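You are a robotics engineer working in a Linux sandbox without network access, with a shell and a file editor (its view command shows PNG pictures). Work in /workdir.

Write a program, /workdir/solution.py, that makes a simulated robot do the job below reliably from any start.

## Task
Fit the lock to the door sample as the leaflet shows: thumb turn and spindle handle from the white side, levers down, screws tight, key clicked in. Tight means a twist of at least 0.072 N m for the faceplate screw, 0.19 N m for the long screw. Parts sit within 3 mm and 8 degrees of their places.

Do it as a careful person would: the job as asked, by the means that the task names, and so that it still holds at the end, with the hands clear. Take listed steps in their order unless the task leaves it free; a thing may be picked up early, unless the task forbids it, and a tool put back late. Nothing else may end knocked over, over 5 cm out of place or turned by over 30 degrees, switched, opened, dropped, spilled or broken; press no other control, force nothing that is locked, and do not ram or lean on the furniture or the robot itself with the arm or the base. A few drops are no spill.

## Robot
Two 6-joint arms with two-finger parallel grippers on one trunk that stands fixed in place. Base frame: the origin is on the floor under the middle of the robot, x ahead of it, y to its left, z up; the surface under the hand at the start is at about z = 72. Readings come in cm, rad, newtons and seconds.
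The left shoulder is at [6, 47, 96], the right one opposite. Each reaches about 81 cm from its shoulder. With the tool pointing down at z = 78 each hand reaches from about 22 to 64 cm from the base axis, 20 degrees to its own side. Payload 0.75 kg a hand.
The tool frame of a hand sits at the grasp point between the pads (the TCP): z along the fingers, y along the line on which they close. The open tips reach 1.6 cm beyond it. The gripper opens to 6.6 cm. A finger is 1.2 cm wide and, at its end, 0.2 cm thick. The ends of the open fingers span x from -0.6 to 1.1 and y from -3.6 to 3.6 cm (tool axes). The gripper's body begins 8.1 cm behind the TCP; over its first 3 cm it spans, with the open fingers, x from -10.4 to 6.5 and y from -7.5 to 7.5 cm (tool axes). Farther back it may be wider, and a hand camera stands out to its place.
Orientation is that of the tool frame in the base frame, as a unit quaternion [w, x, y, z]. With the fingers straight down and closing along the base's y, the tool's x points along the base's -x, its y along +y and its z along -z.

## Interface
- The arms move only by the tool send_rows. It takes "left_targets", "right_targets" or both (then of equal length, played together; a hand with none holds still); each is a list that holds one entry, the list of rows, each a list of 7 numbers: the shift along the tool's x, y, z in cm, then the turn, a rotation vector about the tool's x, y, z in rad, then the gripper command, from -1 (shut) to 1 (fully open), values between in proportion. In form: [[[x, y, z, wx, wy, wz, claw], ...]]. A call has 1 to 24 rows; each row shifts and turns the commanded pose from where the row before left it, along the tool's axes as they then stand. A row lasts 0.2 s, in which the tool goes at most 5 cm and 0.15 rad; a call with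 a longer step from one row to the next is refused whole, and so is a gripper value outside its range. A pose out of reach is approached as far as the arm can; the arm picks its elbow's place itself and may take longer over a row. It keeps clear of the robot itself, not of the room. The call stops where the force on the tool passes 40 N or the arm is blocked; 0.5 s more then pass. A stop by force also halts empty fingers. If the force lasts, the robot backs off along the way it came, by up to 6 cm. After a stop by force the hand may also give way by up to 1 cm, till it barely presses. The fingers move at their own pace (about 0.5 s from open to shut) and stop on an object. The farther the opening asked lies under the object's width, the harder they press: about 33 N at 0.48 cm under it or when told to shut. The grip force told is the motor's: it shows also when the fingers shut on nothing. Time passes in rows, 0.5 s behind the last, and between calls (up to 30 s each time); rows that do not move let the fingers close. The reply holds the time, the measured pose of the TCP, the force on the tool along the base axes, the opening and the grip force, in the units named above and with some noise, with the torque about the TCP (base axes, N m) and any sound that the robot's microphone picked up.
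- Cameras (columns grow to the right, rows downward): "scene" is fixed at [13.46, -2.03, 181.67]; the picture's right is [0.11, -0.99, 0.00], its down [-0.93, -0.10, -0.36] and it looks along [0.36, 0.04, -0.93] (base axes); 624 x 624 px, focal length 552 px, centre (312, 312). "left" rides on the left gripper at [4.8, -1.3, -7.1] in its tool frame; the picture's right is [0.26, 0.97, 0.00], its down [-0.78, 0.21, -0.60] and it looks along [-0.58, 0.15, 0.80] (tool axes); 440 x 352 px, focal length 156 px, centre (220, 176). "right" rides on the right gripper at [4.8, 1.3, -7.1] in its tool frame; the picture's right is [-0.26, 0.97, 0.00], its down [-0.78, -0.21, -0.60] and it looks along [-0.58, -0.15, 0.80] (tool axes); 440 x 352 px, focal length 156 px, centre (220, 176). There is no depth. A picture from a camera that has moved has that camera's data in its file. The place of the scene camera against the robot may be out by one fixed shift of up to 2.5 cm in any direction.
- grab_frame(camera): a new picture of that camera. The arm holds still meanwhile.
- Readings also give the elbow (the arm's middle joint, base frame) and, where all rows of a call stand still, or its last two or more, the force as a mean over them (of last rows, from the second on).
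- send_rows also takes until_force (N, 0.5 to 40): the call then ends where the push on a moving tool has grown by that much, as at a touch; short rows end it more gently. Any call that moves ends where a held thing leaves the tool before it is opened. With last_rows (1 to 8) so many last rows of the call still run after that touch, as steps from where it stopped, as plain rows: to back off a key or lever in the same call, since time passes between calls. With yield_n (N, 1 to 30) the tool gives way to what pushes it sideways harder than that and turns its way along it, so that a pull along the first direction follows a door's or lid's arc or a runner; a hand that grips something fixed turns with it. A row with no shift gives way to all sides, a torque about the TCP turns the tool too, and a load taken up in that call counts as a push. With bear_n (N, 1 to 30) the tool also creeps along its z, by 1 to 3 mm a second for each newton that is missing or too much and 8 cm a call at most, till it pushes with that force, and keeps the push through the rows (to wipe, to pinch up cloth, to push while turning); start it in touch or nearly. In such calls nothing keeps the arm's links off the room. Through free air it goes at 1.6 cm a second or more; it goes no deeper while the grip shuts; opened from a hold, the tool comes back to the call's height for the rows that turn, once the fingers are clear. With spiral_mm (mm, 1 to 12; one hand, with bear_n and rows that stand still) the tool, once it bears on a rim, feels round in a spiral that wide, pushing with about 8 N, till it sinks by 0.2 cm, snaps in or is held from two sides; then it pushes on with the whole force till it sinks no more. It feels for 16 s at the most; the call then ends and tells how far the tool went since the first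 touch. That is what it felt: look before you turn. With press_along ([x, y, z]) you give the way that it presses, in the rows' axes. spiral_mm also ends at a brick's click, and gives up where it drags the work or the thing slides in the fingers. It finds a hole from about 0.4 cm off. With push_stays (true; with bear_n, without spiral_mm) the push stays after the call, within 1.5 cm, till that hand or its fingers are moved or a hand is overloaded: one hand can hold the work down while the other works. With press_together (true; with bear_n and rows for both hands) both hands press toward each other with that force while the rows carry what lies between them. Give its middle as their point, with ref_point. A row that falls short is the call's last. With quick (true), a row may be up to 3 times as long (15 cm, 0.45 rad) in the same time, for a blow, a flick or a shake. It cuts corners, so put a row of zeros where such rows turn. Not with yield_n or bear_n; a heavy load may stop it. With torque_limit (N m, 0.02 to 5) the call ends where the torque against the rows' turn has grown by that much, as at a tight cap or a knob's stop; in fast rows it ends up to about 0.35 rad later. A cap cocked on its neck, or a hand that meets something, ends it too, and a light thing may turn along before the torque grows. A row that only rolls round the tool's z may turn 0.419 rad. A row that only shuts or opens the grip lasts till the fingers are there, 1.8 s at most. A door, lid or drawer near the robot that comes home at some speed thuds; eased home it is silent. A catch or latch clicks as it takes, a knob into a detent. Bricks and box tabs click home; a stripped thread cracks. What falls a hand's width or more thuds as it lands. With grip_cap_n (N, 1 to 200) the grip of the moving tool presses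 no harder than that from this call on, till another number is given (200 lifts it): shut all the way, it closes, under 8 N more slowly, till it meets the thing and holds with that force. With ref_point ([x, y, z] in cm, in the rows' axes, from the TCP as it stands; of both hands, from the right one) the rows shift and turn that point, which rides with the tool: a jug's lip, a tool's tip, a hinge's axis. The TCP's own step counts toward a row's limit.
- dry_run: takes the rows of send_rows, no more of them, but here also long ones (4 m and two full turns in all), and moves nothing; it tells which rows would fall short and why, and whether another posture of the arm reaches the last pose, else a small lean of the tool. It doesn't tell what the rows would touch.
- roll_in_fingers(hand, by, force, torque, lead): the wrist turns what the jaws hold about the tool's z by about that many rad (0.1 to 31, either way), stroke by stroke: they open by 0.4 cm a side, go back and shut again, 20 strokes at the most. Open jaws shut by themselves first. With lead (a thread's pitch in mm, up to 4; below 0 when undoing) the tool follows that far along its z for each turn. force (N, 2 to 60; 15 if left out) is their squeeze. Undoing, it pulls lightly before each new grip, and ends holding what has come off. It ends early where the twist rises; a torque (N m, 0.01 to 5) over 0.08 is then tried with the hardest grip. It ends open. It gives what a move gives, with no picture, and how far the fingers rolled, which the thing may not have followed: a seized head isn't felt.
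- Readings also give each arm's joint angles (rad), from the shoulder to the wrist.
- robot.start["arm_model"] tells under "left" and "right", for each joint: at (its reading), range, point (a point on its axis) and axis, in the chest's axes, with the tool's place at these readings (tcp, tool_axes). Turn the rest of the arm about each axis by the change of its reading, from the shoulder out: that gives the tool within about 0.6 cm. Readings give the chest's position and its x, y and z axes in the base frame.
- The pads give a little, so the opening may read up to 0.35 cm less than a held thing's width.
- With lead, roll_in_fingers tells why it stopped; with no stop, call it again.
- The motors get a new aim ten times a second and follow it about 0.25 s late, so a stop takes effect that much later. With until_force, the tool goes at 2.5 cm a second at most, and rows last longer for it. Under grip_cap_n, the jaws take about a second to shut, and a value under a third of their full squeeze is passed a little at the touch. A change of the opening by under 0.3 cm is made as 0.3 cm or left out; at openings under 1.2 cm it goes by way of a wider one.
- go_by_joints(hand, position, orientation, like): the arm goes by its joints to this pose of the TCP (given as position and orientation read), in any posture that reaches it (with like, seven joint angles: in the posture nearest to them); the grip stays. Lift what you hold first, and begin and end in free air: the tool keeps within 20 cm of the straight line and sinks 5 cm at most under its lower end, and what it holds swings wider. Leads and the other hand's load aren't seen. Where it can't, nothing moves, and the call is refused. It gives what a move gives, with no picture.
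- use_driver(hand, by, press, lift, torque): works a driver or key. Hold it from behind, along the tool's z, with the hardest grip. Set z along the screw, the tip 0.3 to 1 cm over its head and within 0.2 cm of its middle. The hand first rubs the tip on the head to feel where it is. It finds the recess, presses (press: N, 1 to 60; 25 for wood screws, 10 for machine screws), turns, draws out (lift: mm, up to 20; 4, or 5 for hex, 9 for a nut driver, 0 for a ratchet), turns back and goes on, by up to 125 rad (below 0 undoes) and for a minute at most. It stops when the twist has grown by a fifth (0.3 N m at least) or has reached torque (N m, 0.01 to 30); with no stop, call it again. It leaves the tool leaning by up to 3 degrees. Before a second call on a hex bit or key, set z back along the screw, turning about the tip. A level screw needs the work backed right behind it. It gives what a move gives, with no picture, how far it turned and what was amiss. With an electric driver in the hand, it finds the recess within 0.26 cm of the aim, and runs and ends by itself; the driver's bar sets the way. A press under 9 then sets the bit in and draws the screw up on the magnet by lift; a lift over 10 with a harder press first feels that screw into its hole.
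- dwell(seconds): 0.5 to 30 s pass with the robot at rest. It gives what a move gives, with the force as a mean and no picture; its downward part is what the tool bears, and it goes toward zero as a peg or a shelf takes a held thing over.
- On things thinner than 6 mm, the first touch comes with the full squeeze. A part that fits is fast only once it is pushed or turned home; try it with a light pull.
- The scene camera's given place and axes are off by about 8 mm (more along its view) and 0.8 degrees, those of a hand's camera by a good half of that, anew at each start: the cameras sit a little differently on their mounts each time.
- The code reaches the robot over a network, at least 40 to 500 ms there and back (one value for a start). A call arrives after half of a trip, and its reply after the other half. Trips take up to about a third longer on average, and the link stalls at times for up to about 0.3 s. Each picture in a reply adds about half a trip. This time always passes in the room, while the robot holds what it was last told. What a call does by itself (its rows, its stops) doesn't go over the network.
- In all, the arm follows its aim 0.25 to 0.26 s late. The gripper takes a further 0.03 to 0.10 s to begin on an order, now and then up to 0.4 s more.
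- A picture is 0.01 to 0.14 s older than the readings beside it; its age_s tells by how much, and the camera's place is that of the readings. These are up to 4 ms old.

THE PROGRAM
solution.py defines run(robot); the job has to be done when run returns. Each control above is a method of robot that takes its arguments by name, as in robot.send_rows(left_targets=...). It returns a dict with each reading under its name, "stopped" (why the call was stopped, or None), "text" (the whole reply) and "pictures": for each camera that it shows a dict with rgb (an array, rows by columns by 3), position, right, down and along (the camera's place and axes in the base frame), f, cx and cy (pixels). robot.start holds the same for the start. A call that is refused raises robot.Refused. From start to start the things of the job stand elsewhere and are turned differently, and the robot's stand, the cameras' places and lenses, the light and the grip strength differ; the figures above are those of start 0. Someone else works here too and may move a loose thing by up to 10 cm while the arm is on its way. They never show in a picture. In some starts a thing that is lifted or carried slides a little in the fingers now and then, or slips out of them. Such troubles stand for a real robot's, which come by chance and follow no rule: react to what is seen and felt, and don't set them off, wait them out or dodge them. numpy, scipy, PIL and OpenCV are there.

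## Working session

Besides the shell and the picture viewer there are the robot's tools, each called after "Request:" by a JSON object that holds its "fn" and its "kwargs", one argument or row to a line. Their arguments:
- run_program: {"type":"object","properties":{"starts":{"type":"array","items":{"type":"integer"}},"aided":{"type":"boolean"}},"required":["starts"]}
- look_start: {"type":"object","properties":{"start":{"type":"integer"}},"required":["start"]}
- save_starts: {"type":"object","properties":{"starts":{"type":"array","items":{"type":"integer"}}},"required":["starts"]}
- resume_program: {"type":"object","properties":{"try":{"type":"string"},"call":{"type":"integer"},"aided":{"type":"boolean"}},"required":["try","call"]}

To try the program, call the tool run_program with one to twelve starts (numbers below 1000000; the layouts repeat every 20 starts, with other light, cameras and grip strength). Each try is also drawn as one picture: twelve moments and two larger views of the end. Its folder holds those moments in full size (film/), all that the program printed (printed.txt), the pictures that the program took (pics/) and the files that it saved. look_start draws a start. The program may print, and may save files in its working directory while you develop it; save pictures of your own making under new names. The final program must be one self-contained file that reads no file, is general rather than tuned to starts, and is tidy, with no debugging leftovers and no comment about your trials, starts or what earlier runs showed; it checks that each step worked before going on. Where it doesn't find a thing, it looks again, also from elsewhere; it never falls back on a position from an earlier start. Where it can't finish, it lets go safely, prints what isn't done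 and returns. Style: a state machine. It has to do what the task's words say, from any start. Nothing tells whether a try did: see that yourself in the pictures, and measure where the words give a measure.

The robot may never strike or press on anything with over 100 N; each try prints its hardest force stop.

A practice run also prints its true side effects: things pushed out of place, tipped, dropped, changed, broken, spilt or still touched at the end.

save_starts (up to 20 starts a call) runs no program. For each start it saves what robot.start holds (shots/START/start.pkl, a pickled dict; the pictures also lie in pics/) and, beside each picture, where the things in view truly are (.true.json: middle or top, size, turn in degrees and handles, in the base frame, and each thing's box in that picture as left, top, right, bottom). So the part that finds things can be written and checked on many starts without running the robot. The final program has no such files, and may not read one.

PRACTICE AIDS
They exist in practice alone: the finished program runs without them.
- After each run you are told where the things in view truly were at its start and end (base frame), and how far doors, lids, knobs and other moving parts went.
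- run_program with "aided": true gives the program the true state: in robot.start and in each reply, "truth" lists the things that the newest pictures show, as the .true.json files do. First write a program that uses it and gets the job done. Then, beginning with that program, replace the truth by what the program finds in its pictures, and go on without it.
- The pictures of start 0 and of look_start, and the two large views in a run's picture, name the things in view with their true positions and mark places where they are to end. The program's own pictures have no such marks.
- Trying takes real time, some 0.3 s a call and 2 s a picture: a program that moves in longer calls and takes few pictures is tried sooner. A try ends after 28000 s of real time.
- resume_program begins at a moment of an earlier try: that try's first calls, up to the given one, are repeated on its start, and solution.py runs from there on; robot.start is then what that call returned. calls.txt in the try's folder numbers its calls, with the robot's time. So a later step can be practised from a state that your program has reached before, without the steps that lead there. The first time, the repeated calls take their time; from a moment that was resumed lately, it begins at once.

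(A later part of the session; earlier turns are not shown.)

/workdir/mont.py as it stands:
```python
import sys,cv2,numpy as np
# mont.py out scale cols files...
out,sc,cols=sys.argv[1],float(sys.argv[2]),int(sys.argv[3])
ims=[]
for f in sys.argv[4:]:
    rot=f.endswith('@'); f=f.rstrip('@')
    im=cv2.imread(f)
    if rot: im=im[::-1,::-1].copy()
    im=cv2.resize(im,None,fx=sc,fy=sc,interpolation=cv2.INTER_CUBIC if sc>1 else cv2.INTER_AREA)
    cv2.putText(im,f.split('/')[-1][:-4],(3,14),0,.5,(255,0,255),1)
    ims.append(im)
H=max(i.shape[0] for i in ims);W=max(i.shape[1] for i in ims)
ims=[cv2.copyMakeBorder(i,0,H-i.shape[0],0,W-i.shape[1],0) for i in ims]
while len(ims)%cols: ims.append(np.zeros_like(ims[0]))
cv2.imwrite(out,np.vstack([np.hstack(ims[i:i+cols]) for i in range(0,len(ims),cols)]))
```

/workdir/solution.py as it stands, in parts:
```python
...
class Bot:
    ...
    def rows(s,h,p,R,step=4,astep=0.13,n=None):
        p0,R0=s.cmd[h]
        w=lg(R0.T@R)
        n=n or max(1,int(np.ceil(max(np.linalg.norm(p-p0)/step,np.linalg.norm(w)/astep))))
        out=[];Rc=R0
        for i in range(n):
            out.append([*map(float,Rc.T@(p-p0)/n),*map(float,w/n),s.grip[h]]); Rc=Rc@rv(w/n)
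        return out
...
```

```bash
cd /workdir; head -20 runs/004_start0/printed.txt; P=runs/004_start0/pics; ls $P/*.png | tr '\n' ' '; python3 mont.py v/a.png 1.7 2 $P/003_left.png@ $P/005_left.png@ $P/007_left.png@ $P/009_left.png@ $P/011_left.png@ $P/013_left.png@
```

```text
left to [ 45.  30. 105.] err [-0.16  0.28 -0.1 ] [-0.229  0.     0.458] F [-6.7, 3.2, -4.4] t 1.8 None
left to [69.1 38.  96. ] err [-0.28  0.12 -0.45] [-0.69   0.887  0.32 ] F [-11.5, 2.0, -1.4] t 3.9 None
left to [68. 27. 96.] err [-0.15 -0.32 -0.2 ] [-0.648  0.524 -0.489] F [-14.5, 4.8, -2.7] t 5.2 None
left to [66.8 15.  96. ] err [ 0.75  8.73 -0.14] [-0.586  0.521 -0.241] F [-4.3, 1.4, 0.2] t 6.4 None
left to [63. 17. 88.] err [ 0.61  8.81 -1.54] [ 0.009  1.66  -0.007] F [13.0, -5.0, -1.4] t 7.8 None
left to [64.1 28.  88. ] err [ 0.61  9.1  -1.57] [-0.425  1.683  0.366] F [12.6, -1.9, -1.6] t 9.1 None
left to [65.1 38.  88. ] err [ 0.36  8.98 -1.52] [-0.902  1.595  0.38 ] F [-2.8, 0.2, -3.0] t 10.4 None
left to [57. 41. 90.] err [ 0.35  8.72 -1.75] [-1.146  1.833  0.115] F [0.2, 0.5, -3.4] t 11.9 None
left to [56. 41. 79.] err [0.95 8.73 0.29] [-0.802 -0.115  0.344] F [2.1, -0.1, 2.4] t 13.1 None
left to [56. 41. 90.] err [ 0.36  8.69 -1.73] [-1.031  1.833  0.115] F [0.8, 0.0, -4.4] t 14.4 None
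left to [43. 37. 90.] err [ 0.89  8.77 -0.6 ] [-0.802  0.917  0.115] F [6.6, 1.0, -1.3] t 15.8 None
left to [43. 37. 79.] err [1.03 8.68 0.3 ] [-0.688 -0.344  0.229] F [2.1, 2.3, 2.8] t 17.0 None
left to [43. 37. 92.] err [ 0.45  8.66 -1.1 ] [-0.802  1.146  0.   ] F [0.8, 0.1, -3.8] t 18.5 None
left to [50. 18. 92.] err [ 0.54  8.9  -0.04] [-0.715  0.119 -0.055] F [-7.8, 3.8, -1.5] t 20.3 None
left to [50. 18. 87.] err [0.88 8.78 0.51] [-0.887 -0.256  0.058] F [0.9, -0.8, 3.3] t 21.4 None
left to [ 50.  18. 100.] err [ 0.76  8.94 -1.39] [0.229 1.604 0.458] F [0.7, -0.6, -3.9] t 22.9 None
right to [ 35. -35. 105.] err [ 0.04  0.18 -0.34] [0.    0.688 0.   ] F [6.7, 2.8, 2.8] t 24.7 None
left to [ 52.   0. 100.] err [ 0.05 15.89  0.05] [-0.458  0.    -0.115] F [-6.5, 5.8, -0.8] t 26.2 None
left to [45.  0. 95.] err [ 0.12 15.91 -0.85] [ 0.344  0.802 -0.115] F [9.6, -7.8, 0.5] t 27.6 None
left to [58.  0. 95.] err [-3.55 15.96 -0.08] [-0.344  0.     0.115] F [-7.7, 3.2, -1.4] t 29.0 None
runs/004_start0/pics/000_left.png runs/004_start0/pics/000_right.png runs/004_start0/pics/000_scene.png runs/004_start0/pics/003_left.png runs/004_start0/pics/006_left.png runs/004_start0/pics/008_left.png runs/004_start0/pics/010_left.png runs/004_start0/pics/012_left.png runs/004_start0/pics/015_left.png runs/004_start0/pics/018_left.png runs/004_start0/pics/023_left.png runs/004_start0/pics/026_left.png runs/004_start0/pics/029_left.png runs/004_start0/pics/033_left.png runs/004_start0/pics/036_left.png runs/004_start0/pics/038_left.png runs/004_start0/pics/042_left.png runs/004_start0/pics/044_left.png runs/004_start0/pics/050_right.png runs/004_start0/pics/055_right.png runs/004_start0/pics/060_right.png runs/004_start0/pics/065_right.png runs/004_start0/pics/069_right.png runs/004_start0/pics/071_right.png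 runs/004_start0/pics/072_scene.png [ WARN:0@0.023] global loadsave.cpp:275 findDecoder imread_('runs/004_start0/pics/005_left.png'): can't open/read file: check file path/integrity
Traceback (most recent call last):
  File "/workdir/mont.py", line 8, in <module>
    if rot: im=im[::-1,::-1].copy()
               ~~^^^^^^^^^^^
TypeError: 'NoneType' object is not subscriptable
```

View /workdir/v/a.png

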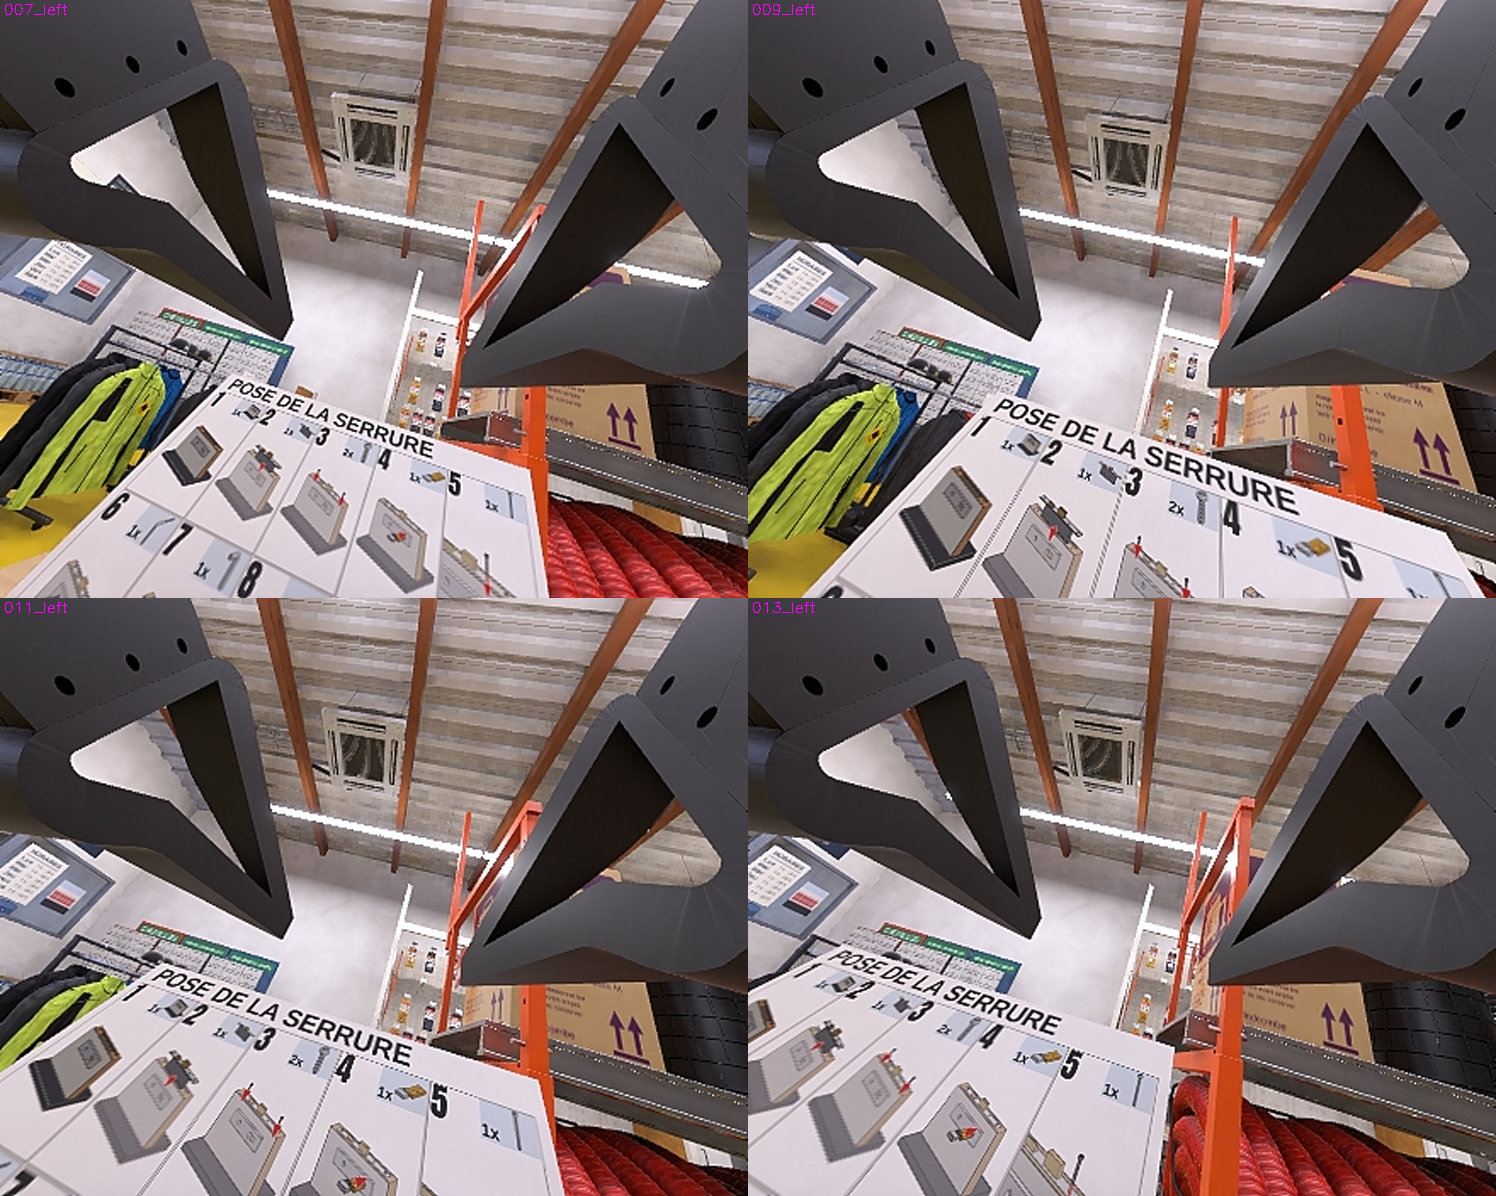

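```bash
cd /workdir; P=runs/004_start0/pics; python3 mont.py v/a.png 1.7 2 $P/003_left.png@ $P/006_left.png@ $P/008_left.png@ $P/010_left.png@; python3 mont.py v/b.png 1.5 2 $P/026_left.png $P/036_left.png $P/042_left.png $P/050_right.png $P/055_right.png $P/071_right.png
```

```text
(no output)
```

View /workdir/v/a.png

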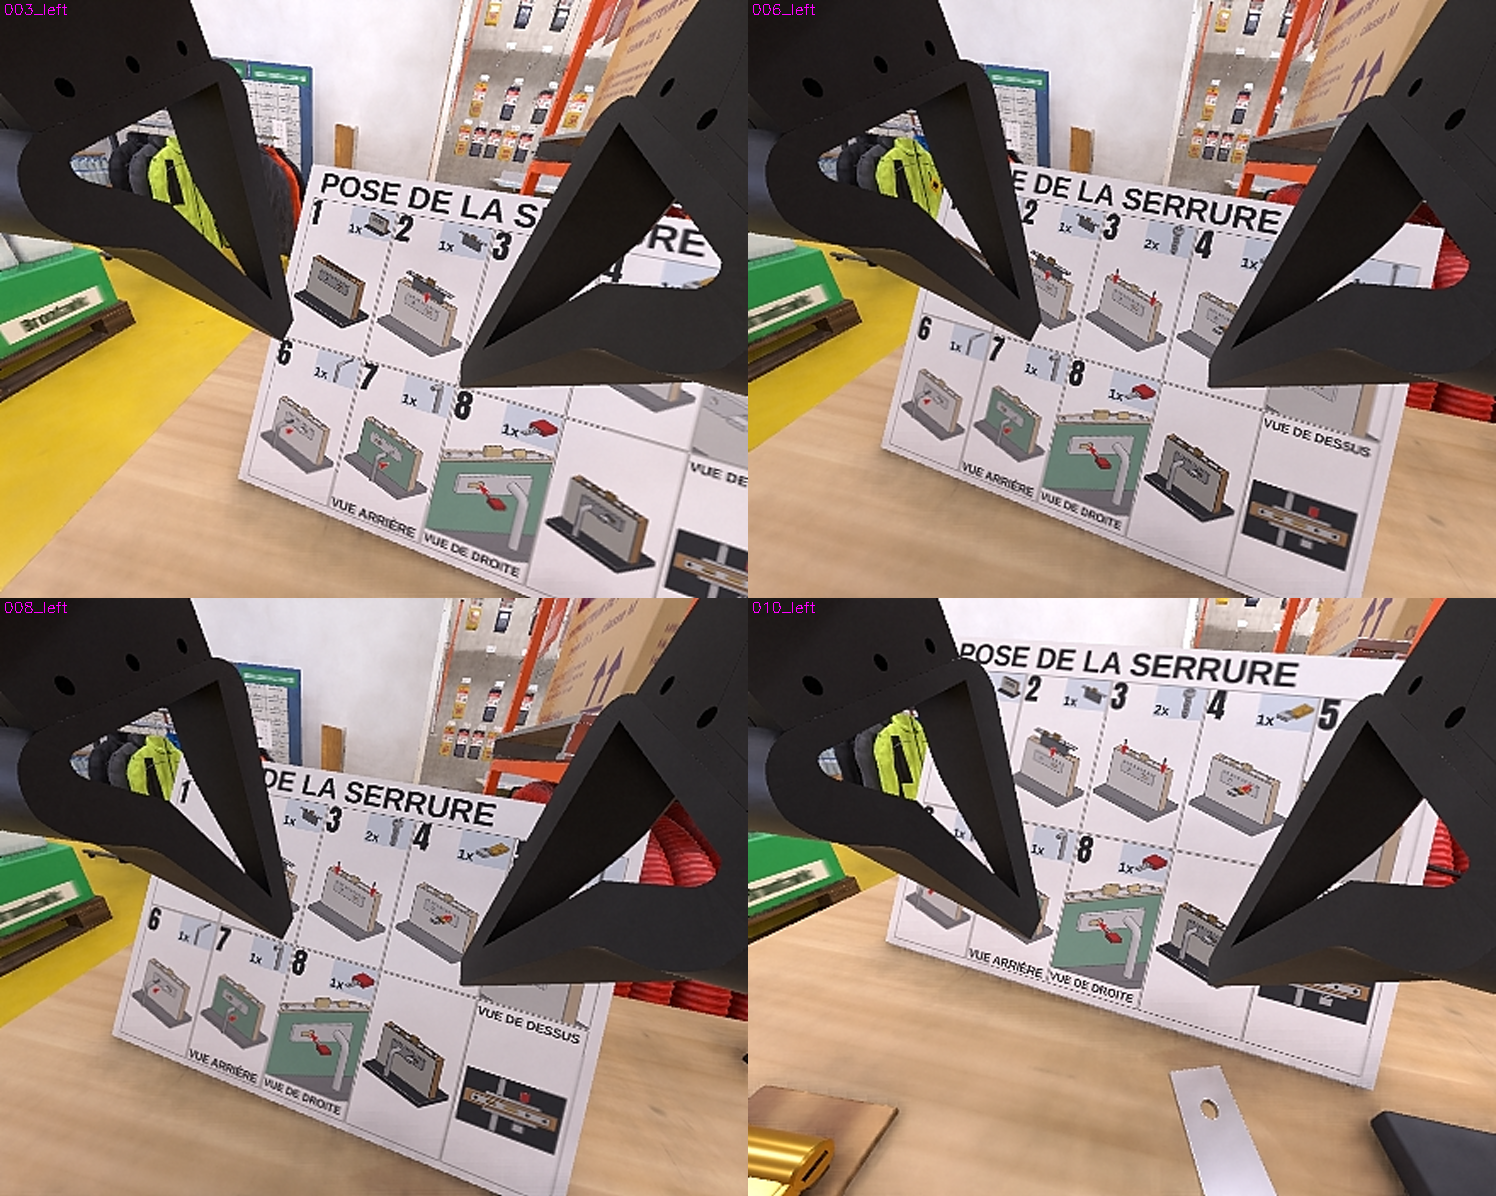

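View /workdir/v/b.png

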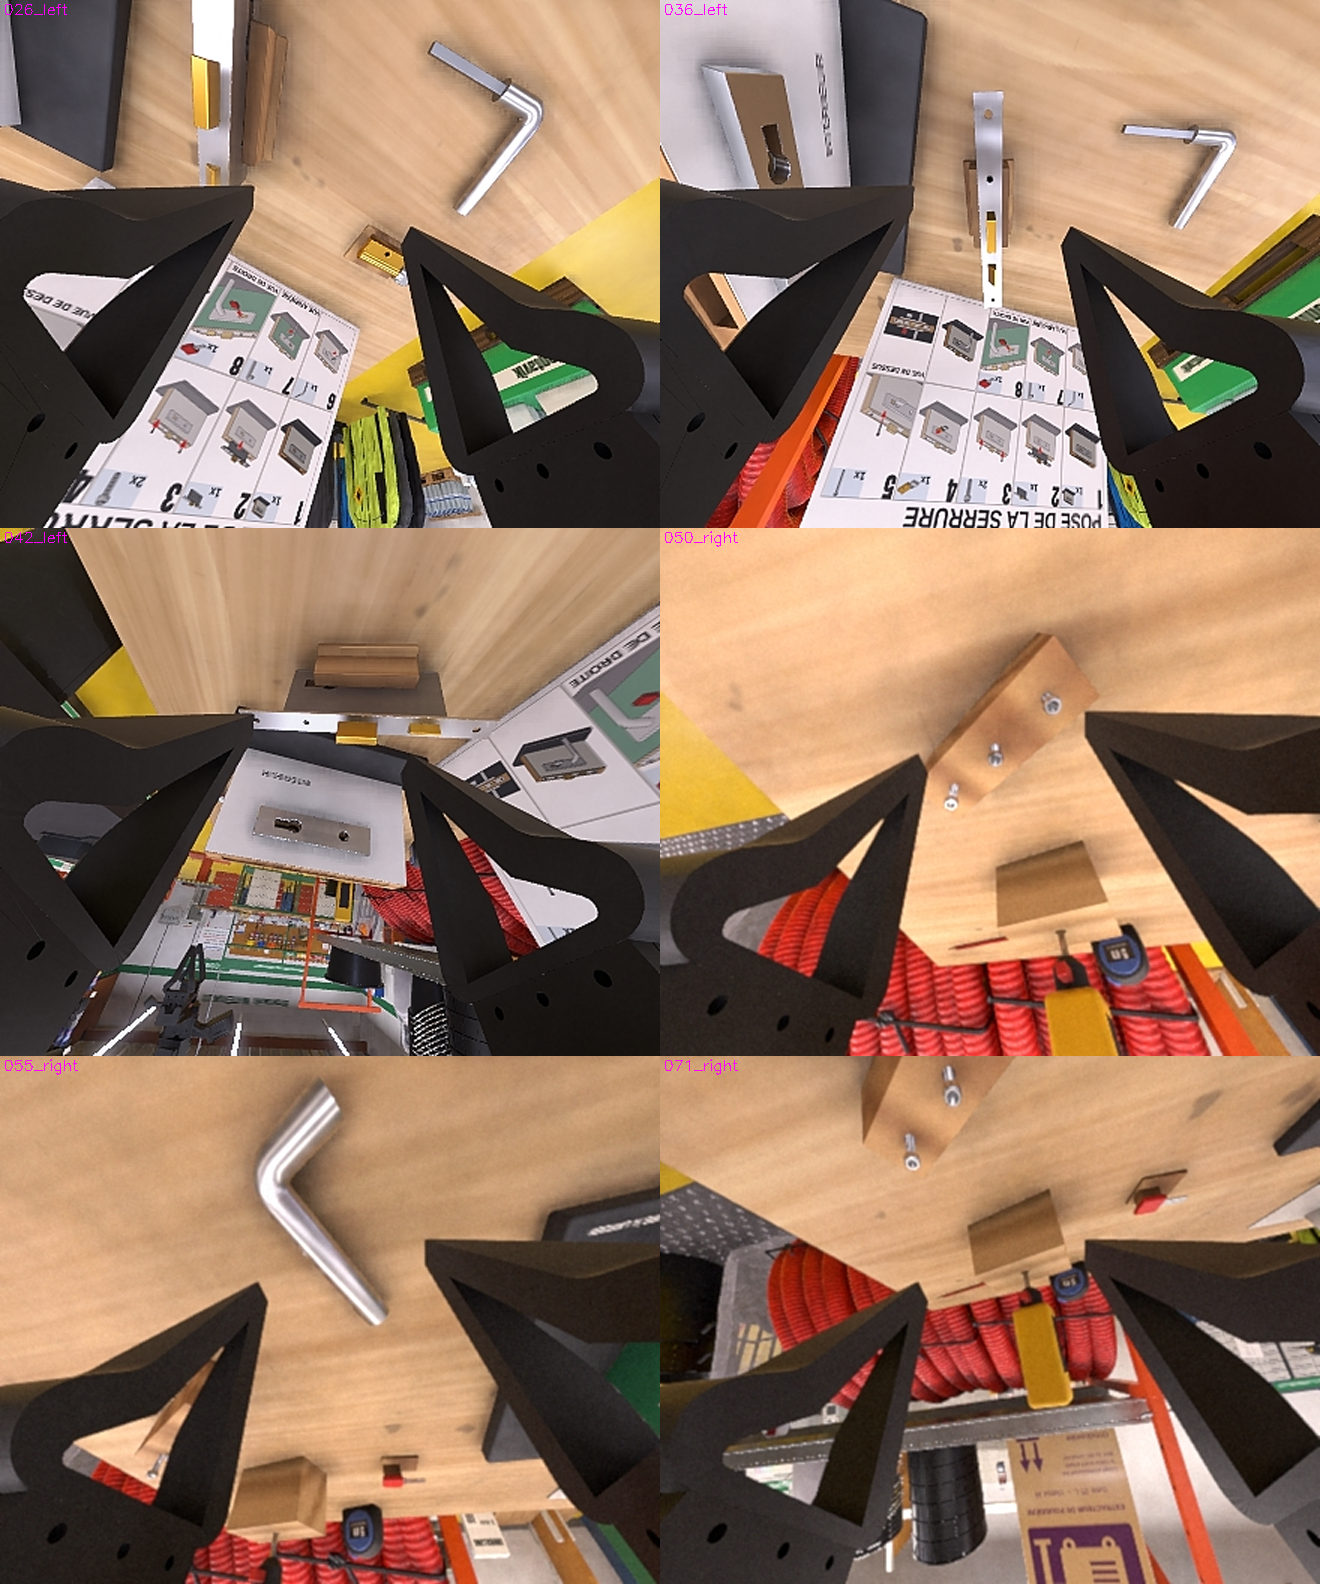

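```bash
cd /workdir; cat > kin.py <<'E'
import numpy as np, cv2, time, pickle, os
from scipy.spatial.transform import Rotation as Rot
np.set_printoptions(precision=3, suppress=True, linewidth=170)
def q2R(q): return Rot.from_quat([q[1],q[2],q[3],q[0]]).as_matrix()
def rv(v): return cv2.Rodrigues(np.array(v,float))[0]
def lg(R): return Rot.from_matrix(R).as_rotvec()
DOWN=np.diag([-1.,1,-1])
def rx(a): c,s=np.cos(a),np.sin(a); return np.array([[1,0,0],[0,c,-s],[0,s,c]])
def ry(a): c,s=np.cos(a),np.sin(a); return np.array([[c,0,s],[0,1,0],[-s,0,c]])
def rz(a): c,s=np.cos(a),np.sin(a); return np.array([[c,-s,0],[s,c,0],[0,0,1]])
def Rz(d): return rz(np.radians(d))
def Ry(d): return ry(np.radians(d))
def Rx(d): return rx(np.radians(d))
def unit(v): v=np.array(v,float); return v/np.linalg.norm(v)
SG={'left':-1,'right':1}
TOOL=np.array([[0,0,1.],[0,1,0],[-1,0,0]])
LT=19.98
LO=np.array([-3.054,-1.815,0.3,-3.054,-1.83,-3.054]);HI=np.array([3.054,1.22,3.1,3.054,2.199,3.054])
def shoulder(h): return np.array([6,-47.*SG[h],96])
def fk(h,q,full=False):
    s=SG[h]; S=shoulder(h)
    R1=rz(s*q[0]); R2=R1@ry(q[1]); E=S+R2@[6,0,30.]
    R3=R2@ry(q[2]-np.pi/2); W=E+30*R3[:,0]
    R4=R3@rx(s*q[3]); R5=R4@ry(q[4]); R6=R5@rx(s*q[5])
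    p=W+LT*R6[:,0]
    if full:
        ax=np.array([[0,0,s],R1[:,1],R1[:,1],s*R3[:,0],R4[:,1],s*R5[:,0]]); pt=np.array([S,S,E,W,W,W])
        return p,R6@TOOL,ax,pt
    return p,R6@TOOL
def jac(h,q):
    p,R,ax,pt=fk(h,q,True)
    return np.vstack([np.cross(ax,p-pt).T,ax.T])
def iks(h,p,R):
    s=SG[h]; W=p-LT*R[:,2]-shoulder(h)
    q1=s*np.arctan2(W[1],W[0]); r=np.hypot(W[0],W[1]); d=np.hypot(r,W[2]); a=np.hypot(6,30)
    c=(d*d-a*a-900)/(60*a)
    if abs(c)>1: return []
    e=np.arccos(c); up=np.arctan2(W[2],r)+np.arctan2(30*np.sin(e),a+30*np.cos(e))
    q2=np.arctan2(30,6)-up; q3=e+np.arctan2(6,30)
    M=(rz(s*q1)@ry(q2+q3-np.pi/2)).T@R@TOOL.T
    out=[]
    for g in(1,-1):
        q5=g*np.arccos(np.clip(M[0,0],-1,1))
        q4=s*np.arctan2(g*M[1,0],-g*M[2,0]); q6=s*np.arctan2(g*M[0,1],g*M[0,2])
        out.append(np.array([q1,q2,q3,q4,q5,q6]))
    return out
def ik(h,p,R,near,lim=True):
    c=[q for q in iks(h,np.array(p,float),R) if not lim or(np.all(q>LO) and np.all(q<HI))]
    return min(c,key=lambda q:np.abs(q-near).sum()) if c else None
def frame(z,x):
    z=unit(z); x=unit(np.array(x,float)-z*np.dot(x,z)); return np.column_stack([x,np.cross(z,x),z])
CAM={'left':(np.array([4.8,-1.3,-7.1]),np.array([[0.26,0.97,0],[-0.78,0.21,-0.6],[-0.58,0.15,0.8]]).T),'right':(np.array([4.8,1.3,-7.1]),np.array([[-0.26,0.97,0],[-0.78,-0.21,-0.6],[-0.58,-0.15,0.8]]).T)}
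E
cat > bot.py <<'E'
class Bot:
    def __init__(s,robot):
        s.r=robot; s.last=robot.start
        s.cmd={h:s.pose(h) for h in('left','right')}
        s.qc={h:s.q(h) for h in('left','right')}
        s.grip={'left':1.,'right':1.}; s.log=[]; s.pics=[]; s.verbose=True
    def pose(s,h): return np.array(s.last[h+'_position'],float), q2R(s.last[h+'_orientation'])
    def q(s,h): return np.array(s.last[h+'_joint angles'],float)[[0,1,3,4,5,6]]
    def resync(s,h): s.cmd[h]=s.pose(h); s.qc[h]=s.q(h)
    def path(s,h,poses,**kw):
        p0,R0=s.cmd[h]; rows=[]
        for p,R in poses:
            rows.append([*map(float,R0.T@(p-p0)),*map(float,lg(R0.T@R)),s.grip[h]]); p0,R0=p,R
        for i in range(0,len(rows),24):
            s.last=s.r.send_rows(**{h+'_targets':[rows[i:i+24]]},**kw)
            if s.last['stopped']: break
        s.cmd[h]=(p0,R0); q=ik(h,p0,R0,s.q(h),False)
        if q is not None: s.qc[h]=q
        m,M=s.pose(h)
        s.log.append(dict(h=h,cmd=s.cmd[h],qc=s.qc[h].copy(),q=s.q(h),pose=(m,M),F=s.last[h+'_contact_force'],T=s.last[h+'_ft_torque']))
        if s.verbose or s.last['stopped']: print(h,'to',p0,'err',m-p0,np.degrees(lg(M@R0.T)).round(1),'F',s.last[h+'_contact_force'],'w',s.last[h+'_grip_width'],'t',s.last['clock'],s.last['stopped'])
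        if s.last['stopped']: s.resync(h)
        return s.last
    def move(s,h,p,R=None,step=4,n=None,**kw):
        p=np.array(p,float); p0,R0=s.cmd[h]; R=R0 if R is None else R; w=lg(R0.T@R)
        n=n or max(1,int(np.ceil(max(np.linalg.norm(p-p0)/step,np.linalg.norm(w)/.13))))
        poses=[(p0+(p-p0)*t,R0@rv(w*t)) for t in np.arange(1,n+1)/n]
        for P in poses: assert ik(h,*P,s.qc[h]) is not None,('unreachable',h,P)
        return s.path(h,poses,**kw)
    def jmove(s,h,q,n=None,**kw):
        q0=s.qc[h].copy()
        k=n or 1
        while True:
            poses=[fk(h,q0+(q-q0)*t) for t in np.arange(0,k+1)/k]
            if all(np.linalg.norm(a[0]-b[0])<4.5 and np.linalg.norm(lg(a[1].T@b[1]))<.135 for a,b in zip(poses,poses[1:])) and np.abs(q-q0).max()/k<.2: break
            k+=1
        return s.path(h,poses[1:],**kw)
    def go(s,h,p,R):
        q=ik(h,p,R,s.qc[h]); assert q is not None,('unreachable',h,p)
        return s.jmove(h,q)
    def pic(s,c,tag=''):
        r=s.r.grab_frame(camera=c); p=dict(r['pictures'][c]); p.update(cam=c,tag=tag,truth=r.get('truth'),last={k:v for k,v in s.last.items() if k not in('pictures','truth')},qc=dict(s.qc))
        s.pics.append(p); return p
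    def save(s): pickle.dump(dict(log=s.log,pics=s.pics),open('log.pkl','wb'))
E
python3 - <<'E'
from kin import *
for s in range(5):
    d=pickle.load(open(f'shots/{s}/start.pkl','rb'))
    for h in('left','right'):
        m=d['arm_model'][h]; q=np.array(m['at'])[[0,1,3,4,5,6]]
        p,R=fk(h,q); print(p-np.array(m['tcp'])-[0,0,96],np.abs(R.T-np.array(m['tool_axes'])).max(),np.abs(ik(h,p,R,q)-q).max(), p-d[h+'_position'])
        c=d['pictures'][h]; Rc=np.column_stack([c['right'],c['down'],c['along']]); print('   ',R.T@(c['position']-p),(R.T@Rc).T.ravel())
E
cat > main.py <<'E'
def lookat(h,tcp,z,x): return np.array(tcp,float),frame(z,x)
def run(robot):
    b=Bot(robot)
    try:
        b.go('right',[30,-40,108],DOWN)
        # friction identification
        b.go('left',[50,15,102],frame([.5,-.4,-.7],[0,0,-1]))
        b.verbose=False
        for j in range(6):
            for d in [.004]*12+[-.004]*20+[.004]*16:
                q=b.qc['left'].copy(); q[j]+=d; b.jmove('left',q)
        b.verbose=True
        b.go('left',[45,15,104],frame([.5,-.4,-.7],[0,0,-1]))
        for tcp,z,x in [([48,2,97],[.3,-.4,-.85],[-1,0,0]),([44,0,95],[.3,-.4,-.85],[-1,0,0]),([56,1,96],[.55,-.4,-.7],[-1,0,0]),([52,3,96],[.45,-.5,-.7],[-1,1,0]),([52,7,94],[.3,-.6,-.7],[0,1,0]),
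               ([52,8,89],[.1,-.6,-.75],[0,1,0]),([49,6.5,86],[0,-.55,-.8],[0,1,0]),([56,6.5,86],[.1,-.55,-.8],[0,1,0]),([52,9,96],[.1,-.6,-.75],[0,1,0]),([52,10,98],[.2,-.6,-.75],[-1,0,0]),([45,25,104],[.3,-.3,-.9],[-1,0,0])]:
            b.go('left',tcp,frame(z,x)); b.pic('left')
        b.go('left',[30,40,108],DOWN)
        b.go('right',[45,-15,104],frame([.5,.4,-.7],[0,0,-1]))
        for tcp,z,x in [([48,2,97],[.3,-.4,-.85],[-1,0,0]),([44,0,95],[.3,-.4,-.85],[-1,0,0]),([56,1,96],[.55,-.4,-.7],[-1,0,0]),([52,3,96],[.45,-.5,-.7],[-1,1,0]),([52,7,94],[.3,-.6,-.7],[0,1,0]),
               ([52,8,89],[.1,-.6,-.75],[0,1,0]),([49,6.5,86],[0,-.55,-.8],[0,1,0]),([56,6.5,86],[.1,-.55,-.8],[0,1,0]),([52,9,96],[.1,-.6,-.75],[0,1,0]),([52,10,98],[.2,-.6,-.75],[-1,0,0]),([45,25,104],[.3,-.3,-.9],[-1,0,0])]:
            m=np.array([1,-1,1]); b.go('right',tcp*m,frame(z*m,x*m)); b.pic('right')
        b.pic('scene')
    finally: b.save()
E
cat kin.py bot.py main.py > solution.py
```

```text
[ 0.016 -0.038 -0.016] 0.0009643203958837271 2.220446049250313e-16 [ 0.006 -0.048 -0.016]
    [ 4.814 -1.378 -7.054] [ 0.257  0.966 -0.001 -0.775  0.205 -0.598 -0.578  0.154  0.802]
[ 0.022  0.041 -0.009] 0.0008236869732853288 2.220446049250313e-16 [ 0.012  0.021 -0.009]
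    [ 4.858  1.352 -7.099] [-0.257  0.967 -0.001 -0.775 -0.206 -0.597 -0.578 -0.153  0.802]
[ 0.013 -0.042 -0.024] 0.0008778839186764312 2.220446049250313e-16 [ 0.013 -0.032 -0.024]
    [ 4.79  -1.37  -7.043] [ 0.259  0.966 -0.001 -0.774  0.207 -0.598 -0.577  0.156  0.802]
[ 0.015  0.034 -0.012] 0.000901268563416653 4.440892098500626e-16 [ 0.015  0.024 -0.002]
    [ 4.863  1.346 -7.076] [-0.254  0.967 -0.002 -0.775 -0.205 -0.597 -0.578 -0.15   0.802]
[ 0.022 -0.039 -0.011] 0.000893125093954901 2.220446049250313e-16 [ 0.012 -0.049 -0.021]
    [ 4.821 -1.394 -7.044] [ 0.257  0.966  0.    -0.775  0.207 -0.597 -0.576  0.153  0.803]
[ 0.012  0.038 -0.014] 0.00088938525848837 6.661338147750939e-16 [ 0.022  0.028 -0.014]
    [ 4.895  1.349 -7.076] [-0.256  0.967  0.    -0.776 -0.206 -0.597 -0.577 -0.153  0.802]
[ 0.023 -0.031 -0.014] 0.0008228131677010856 1.1102230246251565e-15 [ 0.043 -0.031 -0.004]
    [ 4.812 -1.371 -7.038] [ 0.256  0.967  0.001 -0.774  0.206 -0.598 -0.578  0.153  0.801]
[ 0.022  0.038 -0.024] 0.0008647311863851301 4.440892098500626e-16 [ 0.012  0.038 -0.034]
    [ 4.87   1.333 -7.097] [-0.257  0.966 -0.001 -0.774 -0.206 -0.598 -0.578 -0.154  0.801]
[ 0.022 -0.033 -0.025] 0.0009503907900218806 6.661338147750939e-16 [ 0.022 -0.023 -0.035]
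    [ 4.808 -1.386 -7.046] [ 0.258  0.966  0.    -0.776  0.208 -0.595 -0.575  0.153  0.804]
[ 0.026  0.039 -0.016] 0.0008013424559912582 4.440892098500626e-16 [ 0.026  0.039 -0.036]
    [ 4.863  1.326 -7.082] [-0.256  0.967  0.001 -0.777 -0.205 -0.595 -0.575 -0.153  0.804]
```

Request:
{"fn": "run_program", "kwargs": {
  "starts": [0]
}}

```text
start 0: the program ran to its end; ended at 275 s after 338 calls; force stops 0; side effects: none; picture: runs/005_start0/film.png
truly, at the start (base frame, cm): mortise lock middle [51.9, 18.2, 77.5], turned -72.0 degrees; lock cylinder middle [58.0, 41.4, 74.5], turned -154.0 degrees; spindle handle middle [43.4, 37.2, 72.9], turned 12.0 degrees; socket handle middle [35.9, -19.5, 72.9], turned 26.0 degrees; door key middle [68.4, -18.6, 74.4], turned -98.0 degrees; door sample middle [52.0, 0.0, 81.2], turned -90.0 degrees; lock holder middle [51.9, 18.2, 74.0], turned -72.0 degrees; screw stand middle [49.0, -37.5, 74.2], turned -57.0 degrees; electric cross screwdriver middle [68.3, -35.5, 87.9], turned -77.0 degrees
truly, at the end (base frame, cm): mortise lock middle [51.9, 18.2, 77.5], turned -72.0 degrees; lock cylinder middle [58.0, 41.4, 74.5], turned -154.0 degrees; spindle handle middle [43.4, 37.2, 72.9], turned 12.0 degrees; socket handle middle [35.9, -19.5, 72.9], turned 26.0 degrees; door key middle [68.4, -18.6, 74.4], turned -98.0 degrees; faceplate screw middle [46.8, -34.1, 76.8], turned -57.0 degrees; faceplate screw middle [49.0, -37.5, 76.8], turned -57.0 degrees; long screw middle [51.1, -40.8, 75.4], turned -57.0 degrees; electric cross screwdriver middle [68.3, -35.5, 87.9], turned -77.0 degrees; screw stand middle [49.0, -37.5, 74.2], turned -57.0 degrees; way bar (green end pushed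 in: it drives in; red: o middle [67.8, -35.6, 82.8], slid to 0.5 (shut -0.5, open 0.5); door sample middle [52.0, 0.0, 81.2], turned -90.0 degrees; electric cross screwdriver shaft middle [68.3, -35.5, 77.5], turned to -0.0 degrees (shut 0.0, open 360.0); tool block middle [68.4, -35.5, 75.5], turned -77.0 degrees; key rest middle [68.3, -18.7, 73.0], turned -98.0 degrees; cylinder rest middle [58.5, 40.4, 73.0], turned -87.0 degrees
truly, parts that move: way bar (green end pushed in: it drives in; red: o slides from -5 (shut) to 5 (open) mm: 5 at the start, 5 to 5 on the way, 5 at the end; electric cross screwdriver shaft turns from 0 (shut) to 360 (open) degrees: -0 at the start, -0 to -0 on the way, -0 at the end
.3, 1.4] w 6.6 t 233.2 None
left to [48.  2. 97.] err [ 0.02  0.11 -0.08] [ 0.3 -0.2 -0.1] F [-7.0, 7.2, -2.8] w 6.6 t 235.2 None
left to [44.  0. 95.] err [ 0.02 -0.23 -1.38] [ 1.1  1.  -0.1] F [7.8, -9.8, 0.0] w 6.6 t 236.3 None
left to [56.  1. 96.] err [ 0.    0.14 -0.3 ] [0.  0.8 0.2] F [-7.9, 7.6, -0.1] w 6.6 t 237.6 None
left to [52.  3. 96.] err [-0.05 -0.29 -1.42] [0.9 1.2 0. ] F [9.0, -8.5, -1.2] w 6.6 t 239.7 None
left to [52.  7. 94.] err [ 0.15 -0.2  -1.25] [ 0.6  0.7 -0.1] F [8.7, -6.8, -2.4] w 6.6 t 242.0 None
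left to [52.  8. 89.] err [-0.12 -0.07 -0.09] [ 0.1  0.1 -0. ] F [-8.1, 4.2, -0.1] w 6.6 t 243.4 None
left to [49.   6.5 86. ] err [-0.18 -0.2   0.02] [-0.2  0.3 -0.2] F [-8.7, 5.7, 0.5] w 6.6 t 244.5 None
left to [56.   6.5 86. ] err [-0.01  0.03 -0.01] [-0.   0.6  0.4] F [-10.4, 6.0, 0.8] w 6.6 t 245.6 None
left to [52.  9. 96.] err [ 0.25 -0.4  -1.06] [ 0.3  0.8 -0. ] F [10.0, -6.0, -1.6] w 6.6 t 246.9 None
left to [52. 10. 98.] err [ 0.11 -0.05 -1.19] [0.4 1.3 0.1] F [7.4, -3.1, -1.2] w 6.6 t 250.4 None
left to [ 45.  25. 104.] err [ 0.13 -0.44 -0.53] [-0.7  0.5  0.1] F [6.2, -3.6, 0.4] w 6.6 t 252.1 None
left to [ 30.  40. 108.] err [ 0.15 -0.28 -0.13] [-0.9 -0.2 -0. ] F [4.4, -1.3, 2.8] w 6.6 t 253.8 None
right to [ 45. -15. 104.] err [-0.45 -0.34 -0.02] [ 0.1  0.8 -0.3] F [-4.5, -4.6, -2.0] w 6.6 t 256.1 None
right to [48. -2. 97.] err [-0.13 -0.2   0.06] [-0.2  0.   0. ] F [-8.0, -8.3, -3.0] w 6.6 t 258.0 None
right to [44. -0. 95.] err [-0.1   0.13 -1.25] [-1.1  1.1  0.3] F [8.1, 10.8, -1.4] w 6.6 t 259.1 None
right to [56. -1. 96.] err [-0.23 -0.34 -0.01] [-0.4  0.8 -0.2] F [-8.2, -7.8, -0.8] w 6.6 t 260.4 None
right to [52. -3. 96.] err [-0.02  0.14 -1.43] [-0.9  1.1  0.1] F [9.1, 9.1, -1.3] w 6.6 t 262.5 None
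right to [52. -7. 94.] err [ 0.01  0.08 -1.22] [-0.8  0.8 -0.1] F [8.7, 7.3, -3.1] w 6.6 t 264.9 None
right to [52. -8. 89.] err [-0.2  -0.13  0.21] [-0.1 -0.3  0.1] F [-8.8, -5.4, 0.4] w 6.6 t 266.2 None
right to [49.  -6.5 86. ] err [-0.23  0.03  0.25] [ 0.4 -0.1  0.2] F [-7.1, -5.5, 0.0] w 6.6 t 267.3 None
right to [56.  -6.5 86. ] err [-0.16 -0.15  0.1 ] [ 0.1  0.4 -0.1] F [-10.6, -6.6, 1.5] w 6.6 t 268.4 None
right to [52. -9. 96.] err [ 0.03  0.19 -1.13] [-0.5  1.1  0. ] F [10.8, 7.0, -0.5] w 6.6 t 269.7 None
right to [ 52. -10.  98.] err [ 0.13  0.01 -1.12] [-0.4  1.2  0.3] F [11.2, 5.7, -1.0] w 6.6 t 273.0 None
right to [ 45. -25. 104.] err [ 0.15  0.23 -0.37] [0.4 0.4 0.1] F [7.8, 3.7, 0.4] w 6.6 t 274.7 None
```

```bash
cd /workdir; find . -name log.pkl; python3 -c "import matplotlib" ; python3 - <<'E'
from kin import *
import glob
L=pickle.load(open(glob.glob('runs/005_start0/**/log.pkl',recursive=True)[0],'rb'))
log=L['log'][2:]
for j in range(6):
    seg=log[j*48:(j+1)*48]
    print(j,'q-qc',' '.join('%d'%round(1000*(l['q'][j]-l['qc'][j])) for l in seg))
    print(j,'dq  ',' '.join('%d'%round(1000*(l['q'][j]-seg[0]['q'][j])) for l in seg))
    print('   other',np.ptp([l['q'] for l in seg],axis=0))
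for l in L['log'][290:]: print(l['h'],l['q'],(1000*(l['q']-l['qc'])).round())
E
```

```text
./runs/005_start0/log.pkl
0 q-qc -5 -2 -3 -2 -6 -3 -3 -4 -1 -3 -2 -4 0 0 -1 0 -1 3 0 0 -1 -1 3 2 -1 0 -2 -1 -4 0 0 1 -3 -5 -6 -5 -3 -7 -4 -3 -2 -4 -3 -5 -4 -4 -1 -5
0 dq   0 7 10 15 15 22 26 29 36 38 43 45 45 41 36 33 28 28 21 17 12 8 8 3 -4 -7 -13 -16 -23 -23 -27 -30 -30 -28 -25 -20 -14 -14 -7 -2 3 5 10 12 17 21 28 28
   other [0.075 0.    0.002 0.026 0.007 0.034]
1 q-qc 13 9 5 1 -3 -2 -4 -4 -3 -5 -2 -5 -1 3 7 11 15 19 22 24 21 23 24 24 23 23 24 21 20 22 21 23 19 15 11 7 3 -1 -5 -6 -6 -7 -5 -6 -5 -5 -4 -4
1 dq   0 0 0 0 0 5 7 11 16 18 25 26 26 26 26 26 26 26 25 23 16 14 11 7 2 -2 -5 -12 -17 -19 -24 -26 -26 -26 -26 -26 -26 -26 -26 -23 -19 -16 -10 -7 -2 2 7 11
   other [0.004 0.052 0.002 0.014 0.01  0.02 ]
2 q-qc -4 -7 -2 -4 -8 -10 -6 -4 -7 -9 -9 -6 -2 0 0 -3 1 4 8 1 0 4 1 5 5 1 1 5 2 1 5 2 -2 -4 -8 -5 -8 -8 -10 -7 -10 -8 -4 -8 -8 -7 -9 -8
2 dq   0 1 10 12 12 14 22 28 29 31 35 42 42 40 36 29 29 28 28 17 12 12 5 5 1 -7 -11 -11 -18 -23 -23 -30 -30 -28 -28 -21 -20 -16 -14 -7 -6 0 8 8 12 17 19 24
   other [0.    0.006 0.072 0.023 0.014 0.023]
3 q-qc 5 6 2 8 -4 9 0 3 4 4 10 6 10 9 9 12 14 -1 1 5 11 8 12 11 8 12 9 6 10 5 0 4 5 1 4 0 2 3 1 5 1 -6 -3 -7 -4 -8 -5 -1
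3 dq   0 5 5 15 7 24 19 26 31 35 45 45 45 40 36 35 33 14 12 12 14 7 7 2 -5 -5 -12 -19 -19 -28 -37 -37 -32 -32 -25 -25 -19 -14 -12 -4 -4 -7 0 0 7 7 14 22
   other [0.    0.    0.004 0.082 0.004 0.024]
4 q-qc 0 -4 -8 5 1 -3 -7 -4 -3 -7 -2 -6 -2 6 6 10 4 8 10 14 0 3 7 9 13 8 12 9 1 5 7 11 7 0 -2 -6 3 1 -3 -7 -11 4 0 -4 -8 4 0 -4
4 dq   0 0 0 17 17 17 17 24 29 29 38 38 38 42 38 38 28 28 26 26 8 7 7 5 5 -4 -4 -11 -23 -23 -25 -25 -25 -28 -26 -26 -13 -11 -11 -11 -11 8 8 8 8 24 24 24
   other [0.    0.    0.001 0.019 0.07  0.021]
5 q-qc 5 -1 -5 1 -3 -7 -2 -6 -3 -7 -2 -6 -2 5 9 8 12 7 11 8 12 9 13 10 7 11 7 11 8 12 10 14 10 6 2 -2 -6 1 -3 -7 1 -3 3 -1 -5 -2 -6 -3
5 dq   0 -2 -2 8 8 8 17 17 24 24 33 33 33 36 36 31 31 22 22 15 15 8 8 1 -6 -6 -14 -14 -21 -21 -27 -27 -27 -27 -27 -27 -27 -16 -16 -16 -4 -4 6 6 6 13 13 20
   other [0.    0.    0.    0.008 0.    0.063]
left [ 0.688  0.08   1.731 -0.005  0.602  0.017] [ -4.  21. -11.  15.   2. -12.]
left [0.799 0.592 1.094 0.077 0.932 0.836] [ 0.  2.  1. -4.  0. -2.]
left [0.887 0.593 1.196 0.031 0.85  0.939] [  3.  37. -22.   1.  14.  -0.]
left [ 0.77   0.733  0.976 -0.148  0.686  1.016] [-3.  6. -5. 13. 12. -7.]
left [ 0.747  0.588  1.264  0.122  0.555 -0.096] [  5.  32. -18.  -6.  11.  10.]
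left [ 0.609  0.56   1.382  0.613  0.607 -1.506] [  2.  30. -14.  -6.  -2.   5.]
left [ 0.548  0.679  1.272  0.693  0.838 -1.454] [ 4.  2. -0. -5. -1.  4.]
left [ 0.599  0.731  1.25   0.644  0.904 -1.316] [ 3.  3. -2.  4.  2. -2.]
left [ 0.546  0.901  0.927  0.553  0.962 -1.295] [-2.  5. -8.  1.  8. 10.]
left [ 0.532  0.616  1.175  0.62   0.984 -1.335] [  5.  34. -24.  -2.   2.   8.]
left [0.532 0.517 1.288 0.588 0.883 0.335] [-2. 28. -8.  7.  5. -3.]
left [0.454 0.045 1.665 0.18  1.023 0.445] [  3.  16.  -1.  16. -10.  -2.]
left [ 0.283 -0.354  1.871  0.014  1.62   0.283] [ -1.   6.   0.  14. -10.  -1.]
right [ 0.689  0.047  1.754 -0.01   0.611  0.03 ] [ -3. -12.  12.  10.  11.   1.]
right [0.799 0.585 1.101 0.079 0.932 0.838] [ 0. -5.  8. -2.  0.  0.]
right [0.885 0.585 1.204 0.033 0.848 0.937] [  1.  29. -14.   3.  12.  -2.]
right [ 0.771  0.719  0.988 -0.155  0.689  1.019] [-2. -8.  7.  6. 15. -4.]
right [ 0.744  0.586  1.267  0.126  0.555 -0.101] [  2.  30. -15.  -2.  11.   5.]
right [ 0.609  0.553  1.391  0.609  0.607 -1.499] [  2.  23.  -5. -10.  -2.  12.]
right [ 0.546  0.667  1.285  0.696  0.834 -1.463] [  2. -10.  13.  -2.  -5.  -5.]
right [ 0.597  0.721  1.262  0.649  0.899 -1.326] [  1.  -7.  10.   9.  -3. -12.]
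right [ 0.545  0.888  0.948  0.559  0.955 -1.307] [-3. -8. 13.  7.  1. -2.]
right [ 0.529  0.609  1.187  0.623  0.986 -1.337] [  2.  27. -12.   1.   4.   6.]
right [0.531 0.517 1.285 0.588 0.888 0.332] [ -3.  28. -11.   7.  10.  -6.]
right [0.45  0.044 1.662 0.175 1.028 0.443] [-1. 15. -4. 11. -5. -4.]Traceback (most recent call last):
  File "<string>", line 1, in <module>
    import matplotlib
ModuleNotFoundError: No module named 'matplotlib'
```

```bash
cd /workdir; P=runs/005_start0/pics; F=($(ls $P/*left.png)); G=($(ls $P/*right.png)); python3 mont.py v/a.png 1.2 3 ${F[2]} ${F[3]} ${F[5]} ${F[6]} ${F[7]} ${F[8]} ${G[1]} ${G[6]} ${G[7]}
cat > main.py <<'E'
def run(robot):
    b=Bot(robot)
    try:
        b.go('right',[30,-40,108],DOWN)
        b.go('left',[50,15,102],frame([.3,-.3,-.9],[0,0,-1]))
        b.verbose=False
        for d in [.001]*30:
            q=b.qc['left'].copy(); q[0]+=d; b.jmove('left',q)
        for d in [0]*6:
            q=b.qc['left'].copy(); q[0]+=d; b.jmove('left',q)
        for d in [.002]*15:
            q=b.qc['left'].copy(); q[0]+=d; b.jmove('left',q,n=8)
        for k in range(4):
            for d in [-.03,.03]:
                q=b.qc['left'].copy(); q[0]+=d; b.jmove('left',q,n=6)
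        for k in range(20):
            b.move('left',b.cmd['left'][0]+[0.05,0,0])
    finally: b.save()
E
cat kin.py bot.py main.py > solution.py
```

```text
(no output)
```

Request:
{"fn": "run_program", "kwargs": {
  "starts": [0]
}}

```text
start 0: the program ran to its end; ended at 96 s after 81 calls; force stops 0; side effects: none; picture: runs/006_start0/film.png
truly, at the start (base frame, cm): mortise lock middle [51.9, 18.2, 77.5], turned -72.0 degrees; lock cylinder middle [58.0, 41.4, 74.5], turned -154.0 degrees; spindle handle middle [43.4, 37.2, 72.9], turned 12.0 degrees; socket handle middle [35.9, -19.5, 72.9], turned 26.0 degrees; door key middle [68.4, -18.6, 74.4], turned -98.0 degrees; door sample middle [52.0, 0.0, 81.2], turned -90.0 degrees; lock holder middle [51.9, 18.2, 74.0], turned -72.0 degrees; screw stand middle [49.0, -37.5, 74.2], turned -57.0 degrees; electric cross screwdriver middle [68.3, -35.5, 87.9], turned -77.0 degrees
truly, at the end (base frame, cm): mortise lock middle [51.9, 18.2, 77.5], turned -72.0 degrees; lock cylinder middle [58.0, 41.4, 74.5], turned -154.0 degrees; spindle handle middle [43.4, 37.2, 72.9], turned 12.0 degrees; socket handle middle [35.9, -19.5, 72.9], turned 26.0 degrees; door key middle [68.4, -18.6, 74.4], turned -98.0 degrees; door sample middle [52.0, 0.0, 81.2], turned -90.0 degrees; lock holder middle [51.9, 18.2, 74.0], turned -72.0 degrees; screw stand middle [49.0, -37.5, 74.2], turned -57.0 degrees; leaflet middle [80.3, 26.9, 85.3], turned -96.0 degrees; cylinder rest middle [58.5, 40.4, 73.0], turned -87.0 degrees; electric cross screwdriver middle [68.3, -35.5, 87.9], turned -77.0 degrees
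right to [ 30. -40. 108.] err [ 0.11  0.1  -0.02] [ 0.5  0.1 -0.1] F [5.5, 1.3, 2.9] w 6.6 t 2.2 None
left to [ 50.  15. 102.] err [-0.31  0.32 -0.21] [0.3 0.7 0.3] F [-6.6, 5.1, -2.0] w 6.6 t 4.2 None
```

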